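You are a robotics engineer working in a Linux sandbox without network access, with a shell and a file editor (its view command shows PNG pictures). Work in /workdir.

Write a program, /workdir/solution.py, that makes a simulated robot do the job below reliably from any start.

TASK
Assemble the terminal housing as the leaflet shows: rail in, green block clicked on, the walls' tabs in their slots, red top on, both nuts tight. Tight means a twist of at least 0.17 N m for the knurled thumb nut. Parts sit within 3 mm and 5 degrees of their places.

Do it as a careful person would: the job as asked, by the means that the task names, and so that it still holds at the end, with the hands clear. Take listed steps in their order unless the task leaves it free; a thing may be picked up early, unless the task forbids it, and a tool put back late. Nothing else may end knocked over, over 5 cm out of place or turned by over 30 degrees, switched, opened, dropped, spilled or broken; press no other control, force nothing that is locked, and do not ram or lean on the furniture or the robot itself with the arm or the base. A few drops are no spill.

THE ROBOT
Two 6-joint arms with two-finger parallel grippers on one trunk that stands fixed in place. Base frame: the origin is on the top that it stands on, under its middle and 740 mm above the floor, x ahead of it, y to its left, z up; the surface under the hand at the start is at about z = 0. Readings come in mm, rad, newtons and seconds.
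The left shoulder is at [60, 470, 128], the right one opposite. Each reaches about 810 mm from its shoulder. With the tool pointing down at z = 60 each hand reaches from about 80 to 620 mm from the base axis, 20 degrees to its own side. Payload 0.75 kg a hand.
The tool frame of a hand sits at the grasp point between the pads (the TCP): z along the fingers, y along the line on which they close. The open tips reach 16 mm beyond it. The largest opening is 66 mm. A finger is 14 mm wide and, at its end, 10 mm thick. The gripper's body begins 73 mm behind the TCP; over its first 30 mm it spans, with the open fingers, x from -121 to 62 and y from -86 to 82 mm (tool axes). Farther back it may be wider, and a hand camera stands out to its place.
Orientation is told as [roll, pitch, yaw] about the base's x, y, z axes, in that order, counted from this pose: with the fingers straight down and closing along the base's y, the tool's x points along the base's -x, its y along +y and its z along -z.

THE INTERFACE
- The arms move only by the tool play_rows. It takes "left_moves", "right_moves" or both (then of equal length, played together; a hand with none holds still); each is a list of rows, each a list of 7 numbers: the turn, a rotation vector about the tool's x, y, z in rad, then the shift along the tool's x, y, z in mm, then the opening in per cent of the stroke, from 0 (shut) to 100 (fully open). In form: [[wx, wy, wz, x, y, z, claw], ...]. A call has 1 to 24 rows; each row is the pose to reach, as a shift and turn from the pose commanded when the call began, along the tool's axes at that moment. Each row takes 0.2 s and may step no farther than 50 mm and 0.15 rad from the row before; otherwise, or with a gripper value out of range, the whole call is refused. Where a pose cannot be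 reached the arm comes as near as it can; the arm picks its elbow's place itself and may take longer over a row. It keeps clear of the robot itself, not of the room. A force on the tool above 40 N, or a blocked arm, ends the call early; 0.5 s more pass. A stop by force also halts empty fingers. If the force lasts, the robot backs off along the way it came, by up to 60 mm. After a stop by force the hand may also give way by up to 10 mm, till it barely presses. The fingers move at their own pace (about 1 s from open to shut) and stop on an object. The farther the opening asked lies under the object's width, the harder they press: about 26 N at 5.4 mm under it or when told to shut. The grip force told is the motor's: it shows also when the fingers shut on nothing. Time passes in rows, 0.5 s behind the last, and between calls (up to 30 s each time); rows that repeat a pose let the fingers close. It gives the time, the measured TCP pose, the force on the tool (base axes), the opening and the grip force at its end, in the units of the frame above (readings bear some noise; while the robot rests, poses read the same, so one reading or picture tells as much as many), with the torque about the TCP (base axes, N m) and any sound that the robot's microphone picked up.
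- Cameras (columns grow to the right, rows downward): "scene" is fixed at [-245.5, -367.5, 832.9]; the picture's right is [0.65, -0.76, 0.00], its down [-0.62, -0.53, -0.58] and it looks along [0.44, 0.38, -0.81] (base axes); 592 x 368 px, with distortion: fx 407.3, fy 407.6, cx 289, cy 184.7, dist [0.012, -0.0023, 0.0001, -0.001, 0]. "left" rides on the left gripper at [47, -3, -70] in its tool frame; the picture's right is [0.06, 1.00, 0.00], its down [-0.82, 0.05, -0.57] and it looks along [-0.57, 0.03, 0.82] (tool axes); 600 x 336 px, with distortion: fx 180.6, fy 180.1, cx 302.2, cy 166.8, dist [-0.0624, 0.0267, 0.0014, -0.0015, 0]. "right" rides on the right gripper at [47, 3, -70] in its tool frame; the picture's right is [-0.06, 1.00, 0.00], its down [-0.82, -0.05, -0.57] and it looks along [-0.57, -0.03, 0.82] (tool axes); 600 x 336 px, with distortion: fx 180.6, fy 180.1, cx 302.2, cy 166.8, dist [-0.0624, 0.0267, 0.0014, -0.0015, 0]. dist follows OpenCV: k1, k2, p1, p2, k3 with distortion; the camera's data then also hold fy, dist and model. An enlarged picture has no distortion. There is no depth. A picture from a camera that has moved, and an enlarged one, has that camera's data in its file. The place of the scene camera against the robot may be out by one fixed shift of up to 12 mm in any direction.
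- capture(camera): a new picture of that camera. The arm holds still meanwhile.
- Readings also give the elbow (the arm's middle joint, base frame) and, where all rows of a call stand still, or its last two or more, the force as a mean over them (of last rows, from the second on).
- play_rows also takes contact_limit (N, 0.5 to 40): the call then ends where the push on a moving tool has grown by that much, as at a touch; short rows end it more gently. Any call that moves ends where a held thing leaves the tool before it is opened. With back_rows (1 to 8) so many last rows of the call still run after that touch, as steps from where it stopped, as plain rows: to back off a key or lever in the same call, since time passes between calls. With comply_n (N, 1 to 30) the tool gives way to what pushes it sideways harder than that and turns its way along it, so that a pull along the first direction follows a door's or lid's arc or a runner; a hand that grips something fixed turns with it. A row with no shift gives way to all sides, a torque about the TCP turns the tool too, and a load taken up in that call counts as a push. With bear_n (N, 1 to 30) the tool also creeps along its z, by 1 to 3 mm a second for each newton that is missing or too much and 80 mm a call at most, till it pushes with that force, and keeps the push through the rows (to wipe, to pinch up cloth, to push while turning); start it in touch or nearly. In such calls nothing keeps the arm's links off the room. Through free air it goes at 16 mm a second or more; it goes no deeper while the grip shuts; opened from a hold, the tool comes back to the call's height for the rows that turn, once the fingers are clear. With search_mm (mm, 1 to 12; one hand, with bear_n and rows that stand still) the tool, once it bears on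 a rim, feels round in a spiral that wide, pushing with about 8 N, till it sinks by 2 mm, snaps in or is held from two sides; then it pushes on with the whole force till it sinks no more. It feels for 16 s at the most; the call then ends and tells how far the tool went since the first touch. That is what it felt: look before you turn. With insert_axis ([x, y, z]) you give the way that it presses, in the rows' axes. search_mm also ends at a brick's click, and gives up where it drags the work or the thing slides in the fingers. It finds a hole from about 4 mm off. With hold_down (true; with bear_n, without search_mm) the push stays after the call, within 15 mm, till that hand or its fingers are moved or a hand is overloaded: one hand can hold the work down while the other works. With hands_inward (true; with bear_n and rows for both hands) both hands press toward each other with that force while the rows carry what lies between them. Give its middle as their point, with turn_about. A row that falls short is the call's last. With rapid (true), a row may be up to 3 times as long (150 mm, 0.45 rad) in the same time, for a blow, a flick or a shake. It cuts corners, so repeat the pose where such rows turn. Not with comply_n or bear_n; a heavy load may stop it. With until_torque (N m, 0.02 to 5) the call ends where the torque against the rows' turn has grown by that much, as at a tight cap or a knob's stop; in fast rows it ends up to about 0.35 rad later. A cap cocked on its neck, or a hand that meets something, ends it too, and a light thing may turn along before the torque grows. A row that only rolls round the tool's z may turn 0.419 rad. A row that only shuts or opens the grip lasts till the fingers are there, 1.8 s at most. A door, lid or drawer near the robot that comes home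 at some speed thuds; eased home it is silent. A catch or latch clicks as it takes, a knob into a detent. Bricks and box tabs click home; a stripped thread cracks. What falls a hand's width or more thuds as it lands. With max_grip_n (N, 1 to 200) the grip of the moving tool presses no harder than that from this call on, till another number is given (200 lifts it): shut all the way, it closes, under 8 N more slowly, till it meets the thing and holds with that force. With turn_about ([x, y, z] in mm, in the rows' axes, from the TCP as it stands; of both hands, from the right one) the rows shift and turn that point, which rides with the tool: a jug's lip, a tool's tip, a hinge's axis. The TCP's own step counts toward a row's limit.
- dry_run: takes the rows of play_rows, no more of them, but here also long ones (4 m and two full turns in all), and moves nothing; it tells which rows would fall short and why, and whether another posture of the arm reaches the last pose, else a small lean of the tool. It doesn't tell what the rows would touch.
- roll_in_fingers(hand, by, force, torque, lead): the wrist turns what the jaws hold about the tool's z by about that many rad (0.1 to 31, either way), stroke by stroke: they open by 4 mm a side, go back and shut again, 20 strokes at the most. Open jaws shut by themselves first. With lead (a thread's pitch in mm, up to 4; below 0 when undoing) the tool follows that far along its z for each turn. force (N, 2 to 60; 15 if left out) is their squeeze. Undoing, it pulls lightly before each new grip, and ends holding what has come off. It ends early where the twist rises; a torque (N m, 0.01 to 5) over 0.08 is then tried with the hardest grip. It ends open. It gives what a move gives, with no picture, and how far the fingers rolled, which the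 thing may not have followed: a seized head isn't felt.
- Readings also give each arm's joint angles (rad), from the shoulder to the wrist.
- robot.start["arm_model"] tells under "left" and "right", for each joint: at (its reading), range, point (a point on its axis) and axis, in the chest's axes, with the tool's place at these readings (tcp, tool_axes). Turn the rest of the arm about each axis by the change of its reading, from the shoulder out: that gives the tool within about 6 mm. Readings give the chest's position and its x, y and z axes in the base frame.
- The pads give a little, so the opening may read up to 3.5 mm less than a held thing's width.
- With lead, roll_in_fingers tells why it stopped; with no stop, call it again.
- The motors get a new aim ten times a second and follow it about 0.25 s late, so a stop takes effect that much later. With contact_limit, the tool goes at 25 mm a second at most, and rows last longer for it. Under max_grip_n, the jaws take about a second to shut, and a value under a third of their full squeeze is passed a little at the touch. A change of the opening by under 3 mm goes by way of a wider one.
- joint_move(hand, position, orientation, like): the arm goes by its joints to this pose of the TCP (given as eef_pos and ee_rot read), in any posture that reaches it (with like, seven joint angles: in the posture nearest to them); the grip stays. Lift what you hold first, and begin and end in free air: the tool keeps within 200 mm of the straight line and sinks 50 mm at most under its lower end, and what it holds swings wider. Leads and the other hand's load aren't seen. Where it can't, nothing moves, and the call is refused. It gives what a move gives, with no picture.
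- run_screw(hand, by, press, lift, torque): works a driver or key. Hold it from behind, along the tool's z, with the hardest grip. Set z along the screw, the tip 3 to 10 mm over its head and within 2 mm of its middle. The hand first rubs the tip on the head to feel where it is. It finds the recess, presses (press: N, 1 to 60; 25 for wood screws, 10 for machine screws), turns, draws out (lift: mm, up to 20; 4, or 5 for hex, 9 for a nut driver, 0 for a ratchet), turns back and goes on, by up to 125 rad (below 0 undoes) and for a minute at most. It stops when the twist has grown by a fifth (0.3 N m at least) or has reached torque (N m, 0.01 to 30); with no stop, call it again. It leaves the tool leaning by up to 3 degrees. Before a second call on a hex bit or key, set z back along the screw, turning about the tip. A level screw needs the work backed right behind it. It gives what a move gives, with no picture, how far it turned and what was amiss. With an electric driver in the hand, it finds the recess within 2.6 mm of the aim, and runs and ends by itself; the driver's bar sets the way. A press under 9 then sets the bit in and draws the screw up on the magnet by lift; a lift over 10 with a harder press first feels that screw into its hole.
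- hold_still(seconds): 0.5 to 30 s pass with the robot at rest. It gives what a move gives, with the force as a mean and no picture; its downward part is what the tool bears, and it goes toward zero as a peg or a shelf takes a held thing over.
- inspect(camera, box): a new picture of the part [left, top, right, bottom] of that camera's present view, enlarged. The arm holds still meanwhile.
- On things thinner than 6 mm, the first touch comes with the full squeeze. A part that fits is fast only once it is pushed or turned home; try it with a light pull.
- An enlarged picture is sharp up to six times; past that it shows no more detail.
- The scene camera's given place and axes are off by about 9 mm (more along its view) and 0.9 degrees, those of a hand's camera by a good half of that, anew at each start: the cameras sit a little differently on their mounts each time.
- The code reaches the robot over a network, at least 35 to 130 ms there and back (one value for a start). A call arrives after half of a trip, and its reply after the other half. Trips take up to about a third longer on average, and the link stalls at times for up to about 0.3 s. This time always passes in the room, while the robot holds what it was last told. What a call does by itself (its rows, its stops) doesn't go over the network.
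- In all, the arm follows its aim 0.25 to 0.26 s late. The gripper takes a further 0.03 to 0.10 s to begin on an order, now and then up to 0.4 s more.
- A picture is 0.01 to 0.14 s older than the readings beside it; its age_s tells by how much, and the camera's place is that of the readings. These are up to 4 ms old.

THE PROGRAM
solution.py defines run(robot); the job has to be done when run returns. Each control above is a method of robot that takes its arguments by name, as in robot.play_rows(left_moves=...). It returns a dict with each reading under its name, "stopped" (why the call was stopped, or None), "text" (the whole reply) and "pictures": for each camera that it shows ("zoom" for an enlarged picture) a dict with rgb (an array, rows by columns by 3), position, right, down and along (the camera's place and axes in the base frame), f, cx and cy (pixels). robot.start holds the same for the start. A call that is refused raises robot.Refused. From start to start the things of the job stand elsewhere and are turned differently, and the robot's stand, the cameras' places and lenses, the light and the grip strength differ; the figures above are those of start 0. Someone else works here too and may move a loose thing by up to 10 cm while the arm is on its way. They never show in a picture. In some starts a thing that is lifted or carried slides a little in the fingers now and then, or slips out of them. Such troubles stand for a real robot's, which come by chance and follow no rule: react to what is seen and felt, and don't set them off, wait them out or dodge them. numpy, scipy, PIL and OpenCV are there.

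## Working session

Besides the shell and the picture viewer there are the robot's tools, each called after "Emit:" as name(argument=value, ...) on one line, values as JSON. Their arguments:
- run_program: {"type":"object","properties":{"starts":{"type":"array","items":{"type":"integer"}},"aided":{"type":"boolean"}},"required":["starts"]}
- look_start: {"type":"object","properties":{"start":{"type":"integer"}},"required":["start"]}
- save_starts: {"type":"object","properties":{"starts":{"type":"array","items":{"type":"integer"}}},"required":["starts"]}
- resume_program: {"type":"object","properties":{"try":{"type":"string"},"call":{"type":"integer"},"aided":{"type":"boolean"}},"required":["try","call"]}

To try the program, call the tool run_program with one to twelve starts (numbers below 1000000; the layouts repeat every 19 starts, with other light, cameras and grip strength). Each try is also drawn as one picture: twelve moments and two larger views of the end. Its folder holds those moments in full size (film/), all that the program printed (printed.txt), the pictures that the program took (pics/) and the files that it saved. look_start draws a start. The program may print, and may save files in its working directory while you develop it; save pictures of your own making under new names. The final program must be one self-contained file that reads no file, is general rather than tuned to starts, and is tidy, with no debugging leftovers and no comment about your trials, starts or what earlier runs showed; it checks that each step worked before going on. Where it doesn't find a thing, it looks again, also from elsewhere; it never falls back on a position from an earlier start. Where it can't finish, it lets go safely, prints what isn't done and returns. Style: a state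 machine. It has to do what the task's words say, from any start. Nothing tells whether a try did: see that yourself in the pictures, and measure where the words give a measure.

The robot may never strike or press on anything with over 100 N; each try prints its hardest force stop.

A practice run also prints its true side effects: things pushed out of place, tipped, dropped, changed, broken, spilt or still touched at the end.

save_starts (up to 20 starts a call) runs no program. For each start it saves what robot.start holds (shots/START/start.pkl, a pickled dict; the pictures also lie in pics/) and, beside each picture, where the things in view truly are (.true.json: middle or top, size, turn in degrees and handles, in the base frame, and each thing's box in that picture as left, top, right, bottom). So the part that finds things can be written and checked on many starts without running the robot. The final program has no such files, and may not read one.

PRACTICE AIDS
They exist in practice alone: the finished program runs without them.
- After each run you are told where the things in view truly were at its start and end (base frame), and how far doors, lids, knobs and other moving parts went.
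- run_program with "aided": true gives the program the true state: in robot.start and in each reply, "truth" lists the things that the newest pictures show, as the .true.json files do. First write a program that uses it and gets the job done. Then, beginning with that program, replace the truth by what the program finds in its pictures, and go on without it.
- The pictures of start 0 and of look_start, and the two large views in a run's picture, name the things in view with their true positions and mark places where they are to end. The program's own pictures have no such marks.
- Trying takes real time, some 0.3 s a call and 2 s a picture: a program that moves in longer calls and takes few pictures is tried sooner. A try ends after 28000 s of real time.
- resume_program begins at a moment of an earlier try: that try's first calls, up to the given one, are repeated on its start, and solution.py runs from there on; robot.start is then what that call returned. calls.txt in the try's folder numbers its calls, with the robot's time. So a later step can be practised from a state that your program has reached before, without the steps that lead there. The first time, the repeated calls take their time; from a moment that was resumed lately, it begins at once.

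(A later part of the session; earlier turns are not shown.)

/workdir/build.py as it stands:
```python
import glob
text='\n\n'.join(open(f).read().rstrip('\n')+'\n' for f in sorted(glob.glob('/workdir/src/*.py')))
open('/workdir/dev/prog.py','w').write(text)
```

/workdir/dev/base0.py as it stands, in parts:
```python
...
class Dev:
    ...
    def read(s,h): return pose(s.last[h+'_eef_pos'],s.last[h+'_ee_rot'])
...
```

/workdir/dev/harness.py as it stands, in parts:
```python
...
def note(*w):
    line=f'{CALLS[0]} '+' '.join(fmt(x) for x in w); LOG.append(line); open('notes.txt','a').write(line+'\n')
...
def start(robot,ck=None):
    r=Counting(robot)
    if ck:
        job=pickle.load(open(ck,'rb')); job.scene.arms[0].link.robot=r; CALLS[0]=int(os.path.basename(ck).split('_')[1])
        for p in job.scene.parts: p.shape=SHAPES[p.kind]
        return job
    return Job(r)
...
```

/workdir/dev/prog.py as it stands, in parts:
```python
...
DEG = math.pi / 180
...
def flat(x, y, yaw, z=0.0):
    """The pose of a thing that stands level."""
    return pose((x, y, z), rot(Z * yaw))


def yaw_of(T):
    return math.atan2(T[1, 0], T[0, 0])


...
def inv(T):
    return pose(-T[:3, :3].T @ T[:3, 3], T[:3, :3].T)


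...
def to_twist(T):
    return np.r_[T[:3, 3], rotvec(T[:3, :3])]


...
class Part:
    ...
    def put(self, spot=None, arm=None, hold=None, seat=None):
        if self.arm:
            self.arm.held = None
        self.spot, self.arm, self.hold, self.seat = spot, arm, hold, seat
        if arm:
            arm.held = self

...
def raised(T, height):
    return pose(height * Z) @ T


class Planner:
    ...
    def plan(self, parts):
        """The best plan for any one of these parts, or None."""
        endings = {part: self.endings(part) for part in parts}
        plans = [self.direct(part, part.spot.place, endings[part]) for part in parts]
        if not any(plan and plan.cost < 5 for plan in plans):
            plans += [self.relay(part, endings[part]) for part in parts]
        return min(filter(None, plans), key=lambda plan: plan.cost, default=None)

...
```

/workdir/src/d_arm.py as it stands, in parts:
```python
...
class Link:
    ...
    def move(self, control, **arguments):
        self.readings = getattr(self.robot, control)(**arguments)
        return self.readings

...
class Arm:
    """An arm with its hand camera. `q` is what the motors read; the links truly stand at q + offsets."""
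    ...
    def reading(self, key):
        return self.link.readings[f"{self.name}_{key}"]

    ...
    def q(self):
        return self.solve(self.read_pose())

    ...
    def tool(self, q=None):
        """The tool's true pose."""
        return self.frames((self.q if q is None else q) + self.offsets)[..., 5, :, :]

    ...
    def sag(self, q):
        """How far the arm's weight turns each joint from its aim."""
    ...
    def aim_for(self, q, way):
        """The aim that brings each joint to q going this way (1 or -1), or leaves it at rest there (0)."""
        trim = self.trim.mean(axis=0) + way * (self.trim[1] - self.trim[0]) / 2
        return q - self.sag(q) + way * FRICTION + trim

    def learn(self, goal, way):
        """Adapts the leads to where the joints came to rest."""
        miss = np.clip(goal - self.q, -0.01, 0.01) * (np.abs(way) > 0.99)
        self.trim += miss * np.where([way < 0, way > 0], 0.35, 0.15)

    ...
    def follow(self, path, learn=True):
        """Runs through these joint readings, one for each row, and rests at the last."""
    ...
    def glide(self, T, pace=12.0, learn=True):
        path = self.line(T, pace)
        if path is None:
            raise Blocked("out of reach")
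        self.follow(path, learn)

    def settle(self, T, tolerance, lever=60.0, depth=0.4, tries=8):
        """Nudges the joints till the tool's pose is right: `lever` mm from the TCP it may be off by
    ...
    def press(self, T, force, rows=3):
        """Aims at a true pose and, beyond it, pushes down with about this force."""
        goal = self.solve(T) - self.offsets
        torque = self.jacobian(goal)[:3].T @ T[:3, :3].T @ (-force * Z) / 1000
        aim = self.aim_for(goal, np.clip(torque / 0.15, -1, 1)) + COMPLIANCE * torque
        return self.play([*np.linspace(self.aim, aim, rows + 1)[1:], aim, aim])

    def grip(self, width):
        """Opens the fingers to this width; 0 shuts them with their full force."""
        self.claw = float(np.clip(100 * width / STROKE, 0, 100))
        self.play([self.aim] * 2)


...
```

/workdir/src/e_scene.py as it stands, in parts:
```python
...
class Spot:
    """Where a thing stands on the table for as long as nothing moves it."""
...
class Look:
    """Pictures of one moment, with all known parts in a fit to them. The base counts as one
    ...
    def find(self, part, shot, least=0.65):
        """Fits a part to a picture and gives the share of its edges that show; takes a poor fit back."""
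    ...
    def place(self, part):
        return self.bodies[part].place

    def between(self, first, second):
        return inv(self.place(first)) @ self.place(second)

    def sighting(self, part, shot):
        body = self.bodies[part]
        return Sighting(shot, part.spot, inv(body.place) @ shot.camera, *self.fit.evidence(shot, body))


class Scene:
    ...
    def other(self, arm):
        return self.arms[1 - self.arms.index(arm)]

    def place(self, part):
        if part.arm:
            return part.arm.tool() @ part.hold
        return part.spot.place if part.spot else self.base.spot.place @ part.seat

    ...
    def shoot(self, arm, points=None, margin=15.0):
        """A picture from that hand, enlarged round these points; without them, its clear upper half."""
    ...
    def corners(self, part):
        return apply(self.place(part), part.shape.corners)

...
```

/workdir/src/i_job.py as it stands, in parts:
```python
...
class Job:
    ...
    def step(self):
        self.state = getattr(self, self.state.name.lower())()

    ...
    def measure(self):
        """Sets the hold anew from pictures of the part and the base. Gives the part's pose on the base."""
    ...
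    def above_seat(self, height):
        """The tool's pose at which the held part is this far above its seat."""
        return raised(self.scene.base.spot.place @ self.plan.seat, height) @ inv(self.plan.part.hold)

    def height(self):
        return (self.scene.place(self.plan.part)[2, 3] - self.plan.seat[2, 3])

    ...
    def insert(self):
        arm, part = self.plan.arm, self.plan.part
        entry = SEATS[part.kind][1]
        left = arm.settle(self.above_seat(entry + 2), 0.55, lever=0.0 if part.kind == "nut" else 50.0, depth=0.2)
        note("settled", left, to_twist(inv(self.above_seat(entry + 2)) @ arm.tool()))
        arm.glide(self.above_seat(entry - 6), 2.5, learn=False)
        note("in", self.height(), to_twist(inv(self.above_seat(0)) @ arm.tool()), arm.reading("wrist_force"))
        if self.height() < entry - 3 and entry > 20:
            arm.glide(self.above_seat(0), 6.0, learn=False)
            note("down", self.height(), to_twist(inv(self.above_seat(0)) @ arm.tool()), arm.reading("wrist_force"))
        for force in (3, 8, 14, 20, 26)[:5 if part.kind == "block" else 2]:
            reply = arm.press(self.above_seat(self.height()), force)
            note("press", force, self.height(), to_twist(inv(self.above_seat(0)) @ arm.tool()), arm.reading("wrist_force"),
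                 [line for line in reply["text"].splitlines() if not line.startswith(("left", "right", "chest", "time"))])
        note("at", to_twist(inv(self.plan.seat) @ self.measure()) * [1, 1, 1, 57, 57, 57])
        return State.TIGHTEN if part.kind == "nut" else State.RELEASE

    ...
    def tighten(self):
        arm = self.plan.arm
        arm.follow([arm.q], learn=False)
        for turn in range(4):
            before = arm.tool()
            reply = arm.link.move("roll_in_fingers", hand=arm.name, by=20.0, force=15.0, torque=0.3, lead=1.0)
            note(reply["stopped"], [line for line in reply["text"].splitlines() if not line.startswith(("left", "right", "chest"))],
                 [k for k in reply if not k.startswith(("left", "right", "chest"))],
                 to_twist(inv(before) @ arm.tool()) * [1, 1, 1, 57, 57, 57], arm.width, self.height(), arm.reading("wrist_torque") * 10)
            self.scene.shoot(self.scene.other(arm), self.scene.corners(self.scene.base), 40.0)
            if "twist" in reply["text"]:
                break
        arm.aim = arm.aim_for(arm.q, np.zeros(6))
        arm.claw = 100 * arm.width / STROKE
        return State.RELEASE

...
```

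```bash
cd /workdir; cat $(ls -d runs/* | tail -1)/notes.txt | cut -c1-420
```

```text
194 measure [0.83 0.86 0.88 0.94] [-1.0 0.0 0.0 0.1 -0.2 0.1] [-0.1 0.1 0.1 -0.1 0.0 -0.0] [0.3 0.2 0.3 0.2 0.2 0.2]
197 measure [0.83 0.98 0.77 0.99] [-0.3 0.2 -0.1 -0.2 0.2 0.1] [0.1 -0.1 0.0 0.2 -0.1 -0.1] [0.3 0.2 0.3 0.2 0.2 0.2]
197 == INSERT
197    settle 0.50 [-0.2 -3.7 6.1 1.4 -4.9 -1.0]
197 settled 0.50 [-0.5 -0.0 0.1 0.0 0.0 0.0]
198 in 3.19 [0.3 0.3 -3.2 -0.0 -0.0 -0.0] [-2.40 3.50 -1.40]
199 press 3 1.07 [0.5 0.1 -1.1 -0.0 -0.0 -0.0] [1.20 -1.90 1.30] []
200 press 8 -0.23 [0.2 -0.6 0.2 -0.0 -0.0 -0.0] [3.00 -3.60 9.30] []
202 measure [0.79 0.97 0.71 0.99] [0.9 -0.3 -0.1 -0.1 -0.4 0.1] [-0.4 0.5 0.4 0.2 0.1 -0.1] [0.3 0.3 0.3 0.2 0.2 0.2]
202 at [0.6 0.5 0.0 -0.0 -0.2 0.1]
202 == RELEASE
206 == VERIFY
208 verify [0.76 0.73 0.85 0.96] [0.6 0.3 0.0 -0.1 -0.4 0.1] base moved [0.4 -0.2 -0.1]
208 == CHOOSE
208 == FETCH top right 0.12 
215    settle 2.29 [2.0 3.6 -5.8 -0.8 -1.8 4.7]
216    settle 0.98 [-2.0 4.3 -5.6 0.0 10.8 4.8]
217 grip 0.98 15.60 25.70 [-0.2 1.0 -0.2 -0.0 -0.0 -0.0]
218 lifted 15.60
218 == ALIGN
223 measure [0.74 0.85 0.00 0.91] [0.2 -0.1 -0.6 0.3 0.5 -0.5] [-0.0 -0.0 0.0 0.1 -0.0 0.0] [0.6 0.2 0.4 0.3 0.2 0.2]
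226 measure [0.78 0.94 0.00 0.96] [-1.7 0.2 -0.0 -0.4 0.2 -0.1] [0.8 0.0 0.2 0.5 -0.2 0.1] [0.6 0.2 0.4 0.3 0.2 0.2]
226 == INSERT
226    settle 1.63 [1.4 6.1 2.4 2.1 -6.7 -2.1]
227    settle 0.91 [-0.8 0.9 2.4 4.9 -0.3 -2.9]
228    settle 1.08 [-3.2 -0.3 4.2 4.9 -0.8 -4.2]
229    settle 0.89 [-3.4 0.1 -1.1 4.6 -0.5 -4.5]
230    settle 2.17 [-2.7 -1.2 8.6 7.4 -0.1 -4.1]
231    settle 0.87 [-1.4 0.0 -4.3 3.2 1.2 -2.4]
232    settle 2.59 [-1.7 -0.0 6.1 3.6 5.0 -3.7]
233    settle 1.54 [-2.5 0.0 -5.8 3.0 0.3 -3.5]
234 settled 0.82 [0.6 -0.5 0.2 0.0 0.0 0.0]
235 in 8.43 [0.4 -0.7 -8.4 0.0 0.0 0.0] [0.30 -0.50 6.50]
236 press 3 2.37 [1.9 -0.3 -2.4 -0.0 0.0 0.0] [-1.70 -2.40 -0.20] []
237 press 8 0.51 [1.2 -0.3 -0.5 -0.0 0.0 0.0] [-0.20 3.70 9.50] []
239 measure [0.79 0.93 0.00 0.95] [0.2 0.2 -0.8 0.1 -0.5 0.2] [0.6 -0.0 0.4 0.3 -0.0 0.1] [0.6 0.2 0.4 0.3 0.2 0.2]
239 at [-0.7 0.0 0.2 0.6 -0.0 0.1]
239 == RELEASE
243 == VERIFY
245 verify [0.88 0.00 0.92 0.96] [-2.3 0.0 -0.0 0.4 0.1 -0.0] base moved [1.8 -0.2 0.2]
245 == CHOOSE
245 == FETCH nut right 0.77 
251    settle 1.27 [-2.7 -1.9 2.1 0.3 0.1 -0.5]
252    settle 0.53 [0.1 -1.3 0.4 1.5 1.5 -0.3]
253 grip 0.53 22.10 26.00 [-0.6 -0.1 0.5 0.0 -0.0 -0.0]
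254 lifted 22.10
254 == ALIGN
258 measure [0.81 1.00 0.90 0.94] [-0.4 0.8 0.2 -1.0 0.4 0.0] [-0.3 -0.6 -0.4 1.2 -0.6 -0.1] [0.4 0.4 0.3 0.9 1.1 1.7]
261 measure [0.82 1.00 0.93 0.96] [0.4 0.3 0.5 -1.4 0.7 0.0] [-0.6 -0.3 -0.3 1.1 -0.8 -0.0] [0.3 0.3 0.3 0.9 1.1 1.7]
261 == INSERT
261    settle 0.38 [-1.4 -2.5 6.7 2.6 -10.7 -3.2]
261 settled 0.38 [0.3 0.1 -0.8 0.0 0.0 0.0]
262 in 6.74 [-0.6 0.1 -6.7 0.0 0.0 -0.0] [0.50 1.00 6.20]
263 press 3 6.75 [-0.6 0.1 -6.7 0.0 0.0 -0.0] [1.90 4.70 8.20] []
264 press 8 6.75 [-0.6 0.1 -6.7 0.0 0.0 -0.0] [0.10 5.00 10.90] []
266 measure [0.79 1.00 0.97 1.00] [0.7 0.2 0.3 -1.1 0.6 0.0] [-0.5 -0.7 -0.5 1.4 -0.6 -0.1] [0.3 0.3 0.3 0.9 1.1 1.7]
266 at [0.4 0.3 6.5 0.3 0.1 0.0]
266 == TIGHTEN
268 None [time: 570.0 fingers rolled: 5.777 strokes: 4] [stopped text time fingers rolled strokes pictures] [-0.7 -6.0 9.9 1.2 0.1 171.2] 66.10 -3.41 [0.00 0.02 -0.03 0.00 0.02 -0.03 0.00 0.02 -0.03 0.00 0.02 -0.03 0.00 0.02 -0.03 0.00 0.02 -0.03 0.00 0.02 -0.03 0.00 0.02 -0.03 0.00 0.02 -0.03 0.00 0.02 -0.03]
270 None [time: 642.4 fingers rolled: 0.052 strokes: 3] [stopped text time fingers rolled strokes pictures] [1.1 -11.7 0.1 0.8 -0.5 -1.1] 65.50 -3.43 [-0.14 -0.03 -0.03 -0.14 -0.03 -0.03 -0.14 -0.03 -0.03 -0.14 -0.03 -0.03 -0.14 -0.03 -0.03 -0.14 -0.03 -0.03 -0.14 -0.03 -0.03 -0.14 -0.03 -0.03 -0.14 -0.03 -0.03 -0.14 -0.03 -0.03]
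272 None [time: 711.6 fingers rolled: 0.052 strokes: 3] [stopped text time fingers rolled strokes pictures] [-2.2 9.7 -1.8 0.4 -1.9 -47.3] 65.80 -1.73 [-0.03 0.08 0.02 -0.03 0.08 0.02 -0.03 0.08 0.02 -0.03 0.08 0.02 -0.03 0.08 0.02 -0.03 0.08 0.02 -0.03 0.08 0.02 -0.03 0.08 0.02 -0.03 0.08 0.02 -0.03 0.08 0.02]
274 None [time: 775.2 fingers rolled: 2.478 strokes: 4] [stopped text time fingers rolled strokes pictures] [-4.9 5.8 0.6 0.8 -0.5 49.3] 65.90 -2.52 [-0.01 0.04 -0.06 -0.01 0.04 -0.06 -0.01 0.04 -0.06 -0.01 0.04 -0.06 -0.01 0.04 -0.06 -0.01 0.04 -0.06 -0.01 0.04 -0.06 -0.01 0.04 -0.06 -0.01 0.04 -0.06 -0.01 0.04 -0.06]
275 == RELEASE
277 Traceback (most recent call last):
  File "/workdir/dev/harness.py", line 53, in drive
    job.step(); checkpoint(job)
    ~~~~~~~~^^
  File "/workdir/dev/prog.py", line 1518, in step
    self.state = getattr(self, self.state.name.lower())()
                 ~~~~~~~~~~~~~~~~~~~~~~~~~~~~~~~~~~~~~~^^
  File "/workdir/dev/prog.py", line 1641, in release
    arm.glide(raised(arm.tool(), CARRY + TIP + 15 - arm.tool()[2, 3]), 14.0)
    ~~~~~~~~~^^^^^^^^^^^^^^^^^^^^^^^^^^^^^^^^^^^^^^^^^^^^^^^^^^^^^^^^^^^^^^^
  File "/workdir/dev/prog.py", line 738, in glide
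    raise Blocked("out of reach")
prog.Blocked: out of reach
```

```bash
cd /workdir; python3 - <<'E'
s=open('src/d_arm.py').read()
s=s.replace('''    def grip(self, width):''','''    def roll(self, angle, pace=0.4, **options):
        """Turns the wrist alone."""
        count = 1 + int(abs(angle) / pace)
        rows = [[0.0, 0.0, float(angle * k / count), 0.0, 0.0, 0.0, self.claw] for k in range(1, count + 1)]
        reply = self.link.move("play_rows", **{self.name + "_moves": rows}, **options)
        self.aim = self.aim + angle * np.eye(6)[5]
        if reply["stopped"]:
            self.aim[5] = self.q[5]
        return reply

    def grip(self, width):''')
open('src/d_arm.py','w').write(s)
E
cat > solution.py <<'E'
import sys; sys.path.insert(0,'/workdir/dev')
from harness import *
def run(robot):
    job=start(robot,'/workdir/runs/015_start0/ck_266_TIGHTEN.pkl'); arm=job.plan.arm; sc=job.scene; T0=arm.tool()
    def say(tag,r):
        tz=np.array(arm.reading('wrist_torque'))@arm.tool()[:3,2]
        note(tag,'q6',arm.q[5],arm.aim[5],'h',job.height(),'xy',(arm.tool()-T0)[:2,3],'w',arm.width,'F',np.array(arm.reading('wrist_force')),'tz %.3f'%tz,r['stopped'],[l for l in r['text'].splitlines() if not l.startswith(('left','right_','chest','time','right joints'))])
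    def see():
        sc.base.put(spot=Spot(sc.base.spot.place,2,.03)); p=job.plan.part; sh=sc.shoot(sc.other(arm),np.r_[sc.corners(sc.base),sc.corners(p)]); L=Look(sc,sh); a=L.find(sc.base,sh,.5); b=L.find(p,sh)
        if a: sc.learn(L.sighting(sc.base,sh))
        note('   see',a,b,'nut',L.between(sc.base,p)[:3,3],'base',sc.base.spot.place[:2,3],yaw_of(sc.base.spot.place)/DEG)
    try:
        say('start',arm.press(arm.tool(),4))
        for k in range(12):
            r=arm.roll(2.85-arm.aim[5],until_torque=0.15); say('roll',r)
            if r['stopped']: break
            arm.follow([arm.q],learn=False); arm.grip(33); say('back',arm.roll(-2.85-arm.aim[5]))
            if k%3==0: see()
            arm.grip(0); say('press',arm.press(arm.tool(),3))
        see()
        for k in range(8): say('step',arm.roll(.06))
        see()
        say('press',arm.press(arm.tool(),14))
        for k in range(10): say('step',arm.roll(.08))
        see()
    except Exception: note(traceback.format_exc())
E
python3 build.py
```

```text
(no output)
```

Emit:
resume_program(try="015_start0", call=266)

```text
start 0: the program ran to its end; ended at 625 s after 69 calls; force stops 0; side effects: th nut is still touched; picture: runs/016_start0/film.png
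truly, at the start (base frame, mm): slotted housing base middle [231.0, -5.0, 40.0], turned -88.0 degrees; top hat rail middle [231.0, -355.0, 10.0], turned 180.0 degrees; bent housing wall middle [242.0, 253.0, 32.0], turned -73.0 degrees; bent housing wall middle [340.0, 225.0, 32.0], turned 96.0 degrees; housing top middle [318.0, -222.0, 15.0], turned 178.0 degrees; terminal block middle [371.0, -60.0, 16.0], turned -147.0 degrees; knurled thumb nut middle [66.0, -220.0, 8.0], turned -99.0 degrees; knurled thumb nut middle [315.0, -141.0, 8.0], turned -92.0 degrees; housing leaflet middle [595.0, -59.0, 133.0], turned -93.0 degrees
truly, at the end (base frame, mm): slotted housing base middle [236.0, 0.0, 40.0], turned -86.0 degrees; top hat rail middle [236.0, 0.0, 26.0], turned -86.0 degrees; bent housing wall middle [213.0, -2.0, 40.0], turned -86.0 degrees; bent housing wall middle [259.0, 2.0, 40.0], turned 94.0 degrees; housing top middle [237.0, 0.0, 78.0], turned -86.0 degrees; knurled thumb nut middle [66.0, -220.0, 8.0], turned -99.0 degrees; knurled thumb nut middle [240.0, -55.0, 80.0], turned -127.0 degrees; housing leaflet middle [595.0, -59.0, 133.0], turned -93.0 degrees
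```

```bash
cd /workdir; cat $(ls -d runs/* | tail -1)/notes.txt | cut -c1-300
```

```text
267 start q6 0.07 0.07 h 6.31 xy [0.0 -0.6] w 21.30 F [-1.7 -2.9 3.6] tz 0.049 None []
268 roll q6 2.84 2.85 h 5.76 xy [-0.1 -0.9] w 21.30 F [-2.3 -5.2 4.3] tz -0.101 None []
271 back q6 -2.84 -2.85 h 6.23 xy [-0.0 -1.4] w 33.40 F [-1.6 -3.8 -2.5] tz 0.050 None []
272    see 0.77 1.00 nut [-53.9 -0.7 79.4] base [236.2 -1.6] 92.44
274 press q6 -2.85 -2.85 h 6.45 xy [-0.6 -0.8] w 22.90 F [-1.0 -4.3 3.6] tz 0.039 None []
275 roll q6 2.84 2.85 h 5.16 xy [-0.1 -0.2] w 21.40 F [-0.8 -2.4 1.9] tz -0.072 None []
278 back q6 -2.84 -2.85 h 5.65 xy [0.4 -0.4] w 33.40 F [-1.8 -1.9 -0.8] tz 0.030 None []
280 press q6 -2.85 -2.84 h 5.86 xy [0.1 -0.3] w 22.60 F [0.9 2.4 7.8] tz 0.030 None []
281 roll q6 2.84 2.85 h 4.57 xy [-0.1 0.1] w 21.60 F [1.0 1.6 5.1] tz -0.041 None []
284 back q6 -2.83 -2.85 h 5.04 xy [0.1 -0.2] w 33.60 F [0.0 -0.8 -0.8] tz 0.100 None []
286 press q6 -2.85 -2.85 h 5.15 xy [0.2 0.0] w 22.30 F [-2.3 -3.0 3.5] tz 0.059 None []
287 roll q6 2.84 2.85 h 3.73 xy [-0.1 -0.1] w 21.70 F [-0.8 -1.5 3.8] tz -0.082 None []
290 back q6 -2.84 -2.85 h 4.35 xy [0.4 0.1] w 33.20 F [-0.5 1.0 -1.5] tz 0.061 None []
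291    see 0.79 1.00 nut [-52.6 -1.5 77.9] base [236.4 -2.2] 92.36
293 press q6 -2.85 -2.85 h 4.54 xy [0.7 0.2] w 22.50 F [-2.3 -3.9 3.4] tz 0.088 None []
294 roll q6 2.84 2.85 h 2.95 xy [-0.2 0.3] w 21.20 F [-0.5 -0.6 4.1] tz -0.052 None []
297 back q6 -2.84 -2.85 h 3.24 xy [-0.1 0.5] w 33.40 F [-1.5 -1.3 -1.8] tz 0.049 None []
299 press q6 -2.85 -2.85 h 3.33 xy [0.3 0.2] w 22.60 F [-2.6 -5.3 3.4] tz 0.029 None []
300 roll q6 2.84 2.85 h 1.93 xy [-0.3 0.7] w 21.50 F [-0.5 0.2 2.5] tz -0.111 None []
303 back q6 -2.83 -2.85 h 3.10 xy [0.0 0.2] w 33.30 F [-0.5 -0.7 -0.6] tz 0.060 None []
305 press q6 -2.84 -2.84 h 3.11 xy [0.5 0.3] w 22.70 F [-1.8 -4.7 4.0] tz 0.038 None []
306 roll q6 2.84 2.85 h 1.24 xy [-0.2 1.6] w 21.10 F [-0.2 -0.5 1.2] tz -0.054 None []
309 back q6 -2.84 -2.85 h 2.15 xy [0.1 1.9] w 33.30 F [-2.3 -4.1 -0.9] tz 0.049 None []
310    see 0.76 1.00 nut [-51.4 -2.0 76.2] base [236.2 -2.3] 92.23
312 press q6 -2.84 -2.84 h 2.02 xy [1.4 1.3] w 22.20 F [-1.8 -3.0 6.0] tz 0.070 None []
313 roll q6 -0.40 -0.40 h 1.34 xy [0.4 -2.4] w 21.50 F [-0.3 0.9 0.2] tz 0.309 stopped in row 8 (right hand): the torque grew by the amount asked; the commanded pose is now the measured one [stopped in row 8 (right hand): the torque grew by the amount asked; the commanded pose is now the measured on
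314    see 0.79 1.00 nut [-56.1 0.4 72.2] base [236.8 -1.3] 92.27
315 step q6 -0.37 -0.34 h 1.35 xy [0.4 -2.5] w 21.50 F [0.6 -0.4 -0.1] tz -0.379 None []
316 step q6 -0.30 -0.28 h 1.34 xy [0.2 -2.4] w 21.50 F [1.7 3.7 2.3] tz -0.403 None []
317 step q6 -0.25 -0.22 h 1.34 xy [0.0 -2.4] w 21.50 F [0.9 2.7 1.3] tz -0.500 None []
318 step q6 -0.19 -0.16 h 1.25 xy [-0.3 -2.6] w 21.50 F [0.8 0.3 -0.4] tz -0.501 None []
319 step q6 -0.13 -0.10 h 1.24 xy [-0.5 -2.7] w 21.50 F [1.4 1.4 2.2] tz -0.562 None []
320 step q6 -0.07 -0.04 h 1.23 xy [-0.8 -2.9] w 21.60 F [1.3 2.2 3.1] tz -0.531 None []
321 step q6 -0.01 0.02 h 1.21 xy [-1.4 -3.3] w 22.00 F [-0.4 -1.6 1.6] tz -0.491 None []
322 step q6 0.06 0.08 h 1.30 xy [-1.8 -3.7] w 22.30 F [-0.6 -1.5 1.4] tz -0.441 None []
323    see 0.78 1.00 nut [-57.2 1.2 71.4] base [236.8 -1.3] 92.19
324 press q6 0.04 0.06 h 1.50 xy [-1.7 -3.8] w 22.00 F [2.5 6.0 5.6] tz -0.054 None []
325 step q6 0.11 0.14 h 1.30 xy [-2.5 -4.5] w 22.40 F [3.3 8.8 7.4] tz -0.304 None []
326 step q6 0.19 0.22 h 1.38 xy [-3.1 -5.0] w 22.70 F [1.2 4.5 5.3] tz -0.273 None []
327 step q6 0.28 0.30 h -1.21 xy [-7.4 -8.7] w 18.50 F [-0.9 1.7 3.4] tz -0.133 None []
328 step q6 0.35 0.38 h -1.32 xy [-8.6 -9.1] w 17.10 F [-4.7 -5.0 4.7] tz -0.183 None []
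329 step q6 0.44 0.44 h -2.54 xy [-6.2 -11.6] w 0.00 F [-1.4 -4.6 -1.0] tz 0.063 stopped in row 1 (right hand): the held thing left the tool; the commanded pose is now the measured one [stopped in row 1 (right hand): the held thing left the tool; the commanded pose is now the measured one]
330 step q6 0.51 0.52 h -2.82 xy [-6.2 -10.7] w 0.00 F [1.3 1.7 1.0] tz -0.099 None []
331 step q6 0.59 0.60 h -2.81 xy [-6.2 -10.6] w 0.00 F [-1.0 -1.0 0.2] tz -0.064 None []
332 step q6 0.67 0.68 h -2.81 xy [-6.4 -10.5] w 0.00 F [2.0 2.0 0.7] tz -0.092 None []
333 step q6 0.75 0.76 h -2.91 xy [-6.7 -10.4] w 0.00 F [0.6 1.1 -1.0] tz -0.025 None []
334 step q6 0.83 0.84 h -2.82 xy [-7.0 -10.3] w 0.00 F [0.4 1.3 -0.3] tz -0.094 None []
335    see 0.77 0.00 nut [-67.3 15.3 69.7] base [240.8 1.4] 94.20
```

```bash
cd /workdir; python3 - <<'E'
s=open('src/d_arm.py').read()
s=s.replace('''            if reply["stopped"]:
                self.aim = self.aim_for(self.q, np.zeros(6))
''','''            if reply["stopped"]:
                self.aim = self.q
''')
s=s.replace('''        self.aim = self.aim + angle * np.eye(6)[5]
        if reply["stopped"]:
            self.aim[5] = self.q[5]
''','''        self.aim = self.q if reply["stopped"] else self.aim + angle * np.eye(6)[5]
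''')
open('src/d_arm.py','w').write(s)
s=open('dev/harness.py').read()
s+='''
_follow=Arm.follow
def follow(s,path,learn=True):
    s._q0=s.q; s._n=len(path); return _follow(s,path,learn)
_learn=Arm.learn
def learn(s,goal,way):
    open('moves.txt','a').write(json.dumps([s.name,s._n,s._q0.tolist(),goal.tolist(),s.q.tolist(),np.array(way,float).tolist(),s.aim_for(goal,way).tolist(),s.sag(goal).tolist()])+'\\n'); _learn(s,goal,way)
Arm.follow=follow; Arm.learn=learn
'''
open('dev/harness.py','w').write(s)
E
cat > solution.py <<'E'
import sys; sys.path.insert(0,'/workdir/dev')
from harness import *
def run(robot):
    job=start(robot,'/workdir/runs/014_start0/ck_186_ALIGN.pkl'); arm=job.plan.arm; sc=job.scene
    try:
        job.step()
        for off in [(0,0,0),(0,-.9,0),(0,-1.5,0),(0,-2.2,0),(0,.9,0),(0,1.5,0),(1,0,0),(1.7,0,0),(-1,0,0),(-1.7,0,0),(0,0,.8),(0,0,-1.5)]:
            S=sc.base.spot.place@job.plan.seat; D=S@flat(off[0],off[1],off[2]*DEG)@inv(S)
            arm.glide(D@job.above_seat(11),4); arm.settle(D@job.above_seat(10),.5,50,.2,tries=4)
            def at(): 
                t=to_twist(inv(S)@sc.place(job.plan.part)); return t[[0,1,5,2]]*[1,1,57,1]
            a=at(); arm.glide(D@job.above_seat(3),2.5,learn=False); b=at(); arm.press(D@job.above_seat(job.height()),4); c=at()
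            if c[3]>3: arm.press(D@job.above_seat(job.height()),9)
            note('X',off,a,b,c,at())
            arm.glide(raised(arm.tool(),11-job.height()),4,learn=False)
        job.measure()
    except Exception: note(traceback.format_exc())
E
python3 build.py
```

```text
(no output)
```

Emit:
resume_program(try="014_start0", call=186)

```text
start 0: the program ran to its end; ended at 530 s after 102 calls; force stops 0; side effects: th wall is still touched; picture: runs/017_start0/film.png
truly, at the start (base frame, mm): slotted housing base middle [231.0, -5.0, 40.0], turned -88.0 degrees; top hat rail middle [231.0, -355.0, 10.0], turned 180.0 degrees; bent housing wall middle [242.0, 253.0, 32.0], turned -73.0 degrees; bent housing wall middle [340.0, 225.0, 32.0], turned 96.0 degrees; housing top middle [318.0, -222.0, 15.0], turned 178.0 degrees; terminal block middle [371.0, -60.0, 16.0], turned -147.0 degrees; knurled thumb nut middle [66.0, -220.0, 8.0], turned -99.0 degrees; knurled thumb nut middle [315.0, -141.0, 8.0], turned -92.0 degrees; housing leaflet middle [595.0, -59.0, 133.0], turned -93.0 degrees
truly, at the end (base frame, mm): slotted housing base middle [231.0, -4.0, 40.0], turned -88.0 degrees; top hat rail middle [231.0, -4.0, 26.0], turned -88.0 degrees; bent housing wall middle [208.0, -5.0, 40.0], turned -88.0 degrees; bent housing wall middle [255.0, -4.0, 50.0], turned 91.0 degrees; housing top middle [318.0, -222.0, 15.0], turned 178.0 degrees; terminal block middle [231.0, -4.0, 42.0], turned -88.0 degrees; knurled thumb nut middle [66.0, -220.0, 8.0], turned -99.0 degrees; knurled thumb nut middle [315.0, -141.0, 8.0], turned -92.0 degrees; housing leaflet middle [595.0, -59.0, 133.0], turned -93.0 degrees
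```

```bash
cd /workdir; cat $(ls -d runs/* | tail -1)/notes.txt | grep -v '   settle' | cut -c1-300
```

```text
194 measure [0.84 0.84 0.89 0.94] [-0.9 0.1 0.1 0.1 -0.3 0.2] [-0.1 0.1 0.1 -0.0 0.0 -0.0] [0.3 0.2 0.3 0.2 0.2 0.2]
197 measure [0.84 0.97 0.84 0.99] [-0.5 0.3 0.1 -0.3 0.3 0.1] [0.4 -0.3 -0.2 0.3 -0.2 -0.0] [0.3 0.2 0.3 0.2 0.2 0.2]
204 X [0 0 0] [0.9 0.6 0.3 10.5] [-0.6 0.4 0.1 3.7] [0.5 0.3 0.1 1.0] [0.5 0.3 0.1 1.0]
212 X [0 -0.90 0] [-1.3 -0.9 -0.1 10.1] [0.5 0.5 -0.0 2.5] [0.5 0.6 -0.1 0.2] [0.5 0.6 -0.1 0.2]
221 X [0 -1.50 0] [-0.7 -2.2 0.1 10.6] [-1.5 -1.7 0.2 7.8] [-0.8 -1.3 0.2 7.9] [-0.5 -1.4 0.1 7.8]
230 X [0 -2.20 0] [-0.3 -2.8 0.1 10.6] [-0.7 -2.7 0.1 7.8] [-0.2 -2.5 0.1 7.9] [-0.1 -2.4 0.1 7.7]
239 X [0 0.90 0] [-1.0 0.7 0.1 11.1] [-0.1 1.7 -0.1 8.2] [0.6 1.5 -0.0 8.0] [0.9 1.6 -0.0 7.9]
246 X [0 1.50 0] [0.3 1.9 -0.0 10.5] [-0.8 1.4 -0.1 7.7] [-0.8 1.6 -0.1 7.7] [-0.8 1.6 -0.1 7.6]
252 X [1 0 0] [0.9 0.2 0.1 9.7] [0.0 0.1 -0.1 3.6] [0.1 0.5 -0.1 0.4] [0.1 0.5 -0.1 0.4]
257 X [1.70 0 0] [1.5 0.3 -0.0 10.8] [0.8 -1.2 0.3 7.4] [0.8 -0.8 0.3 7.5] [1.0 -0.8 0.3 7.4]
264 X [-1 0 0] [-0.8 0.4 0.0 10.9] [-1.2 -0.5 0.1 3.3] [-0.7 0.7 0.0 0.1] [-0.7 0.7 0.0 0.1]
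269 X [-1.70 0 0] [-2.2 -0.1 0.1 10.4] [-2.8 -0.2 0.1 7.6] [-2.6 -0.1 0.1 7.6] [-2.5 -0.1 0.1 7.5]
276 X [0 0 0.80] [0.6 0.3 0.7 9.8] [-0.2 0.3 0.7 3.9] [-0.1 0.3 0.7 1.5] [-0.1 0.3 0.7 1.5]
285 X [0 0 -1.50] [1.3 0.7 -1.4 9.7] [-1.3 -0.6 -1.6 7.1] [-1.3 -0.6 -1.5 7.1] [-1.2 -0.5 -1.5 7.0]
288 measure [0.81 0.97 0.89 0.99] [0.8 0.4 0.9 -0.4 -1.1 0.0] [0.5 -0.5 -0.4 0.4 -0.2 -0.0] [0.3 0.2 0.3 0.2 0.2 0.2]
```

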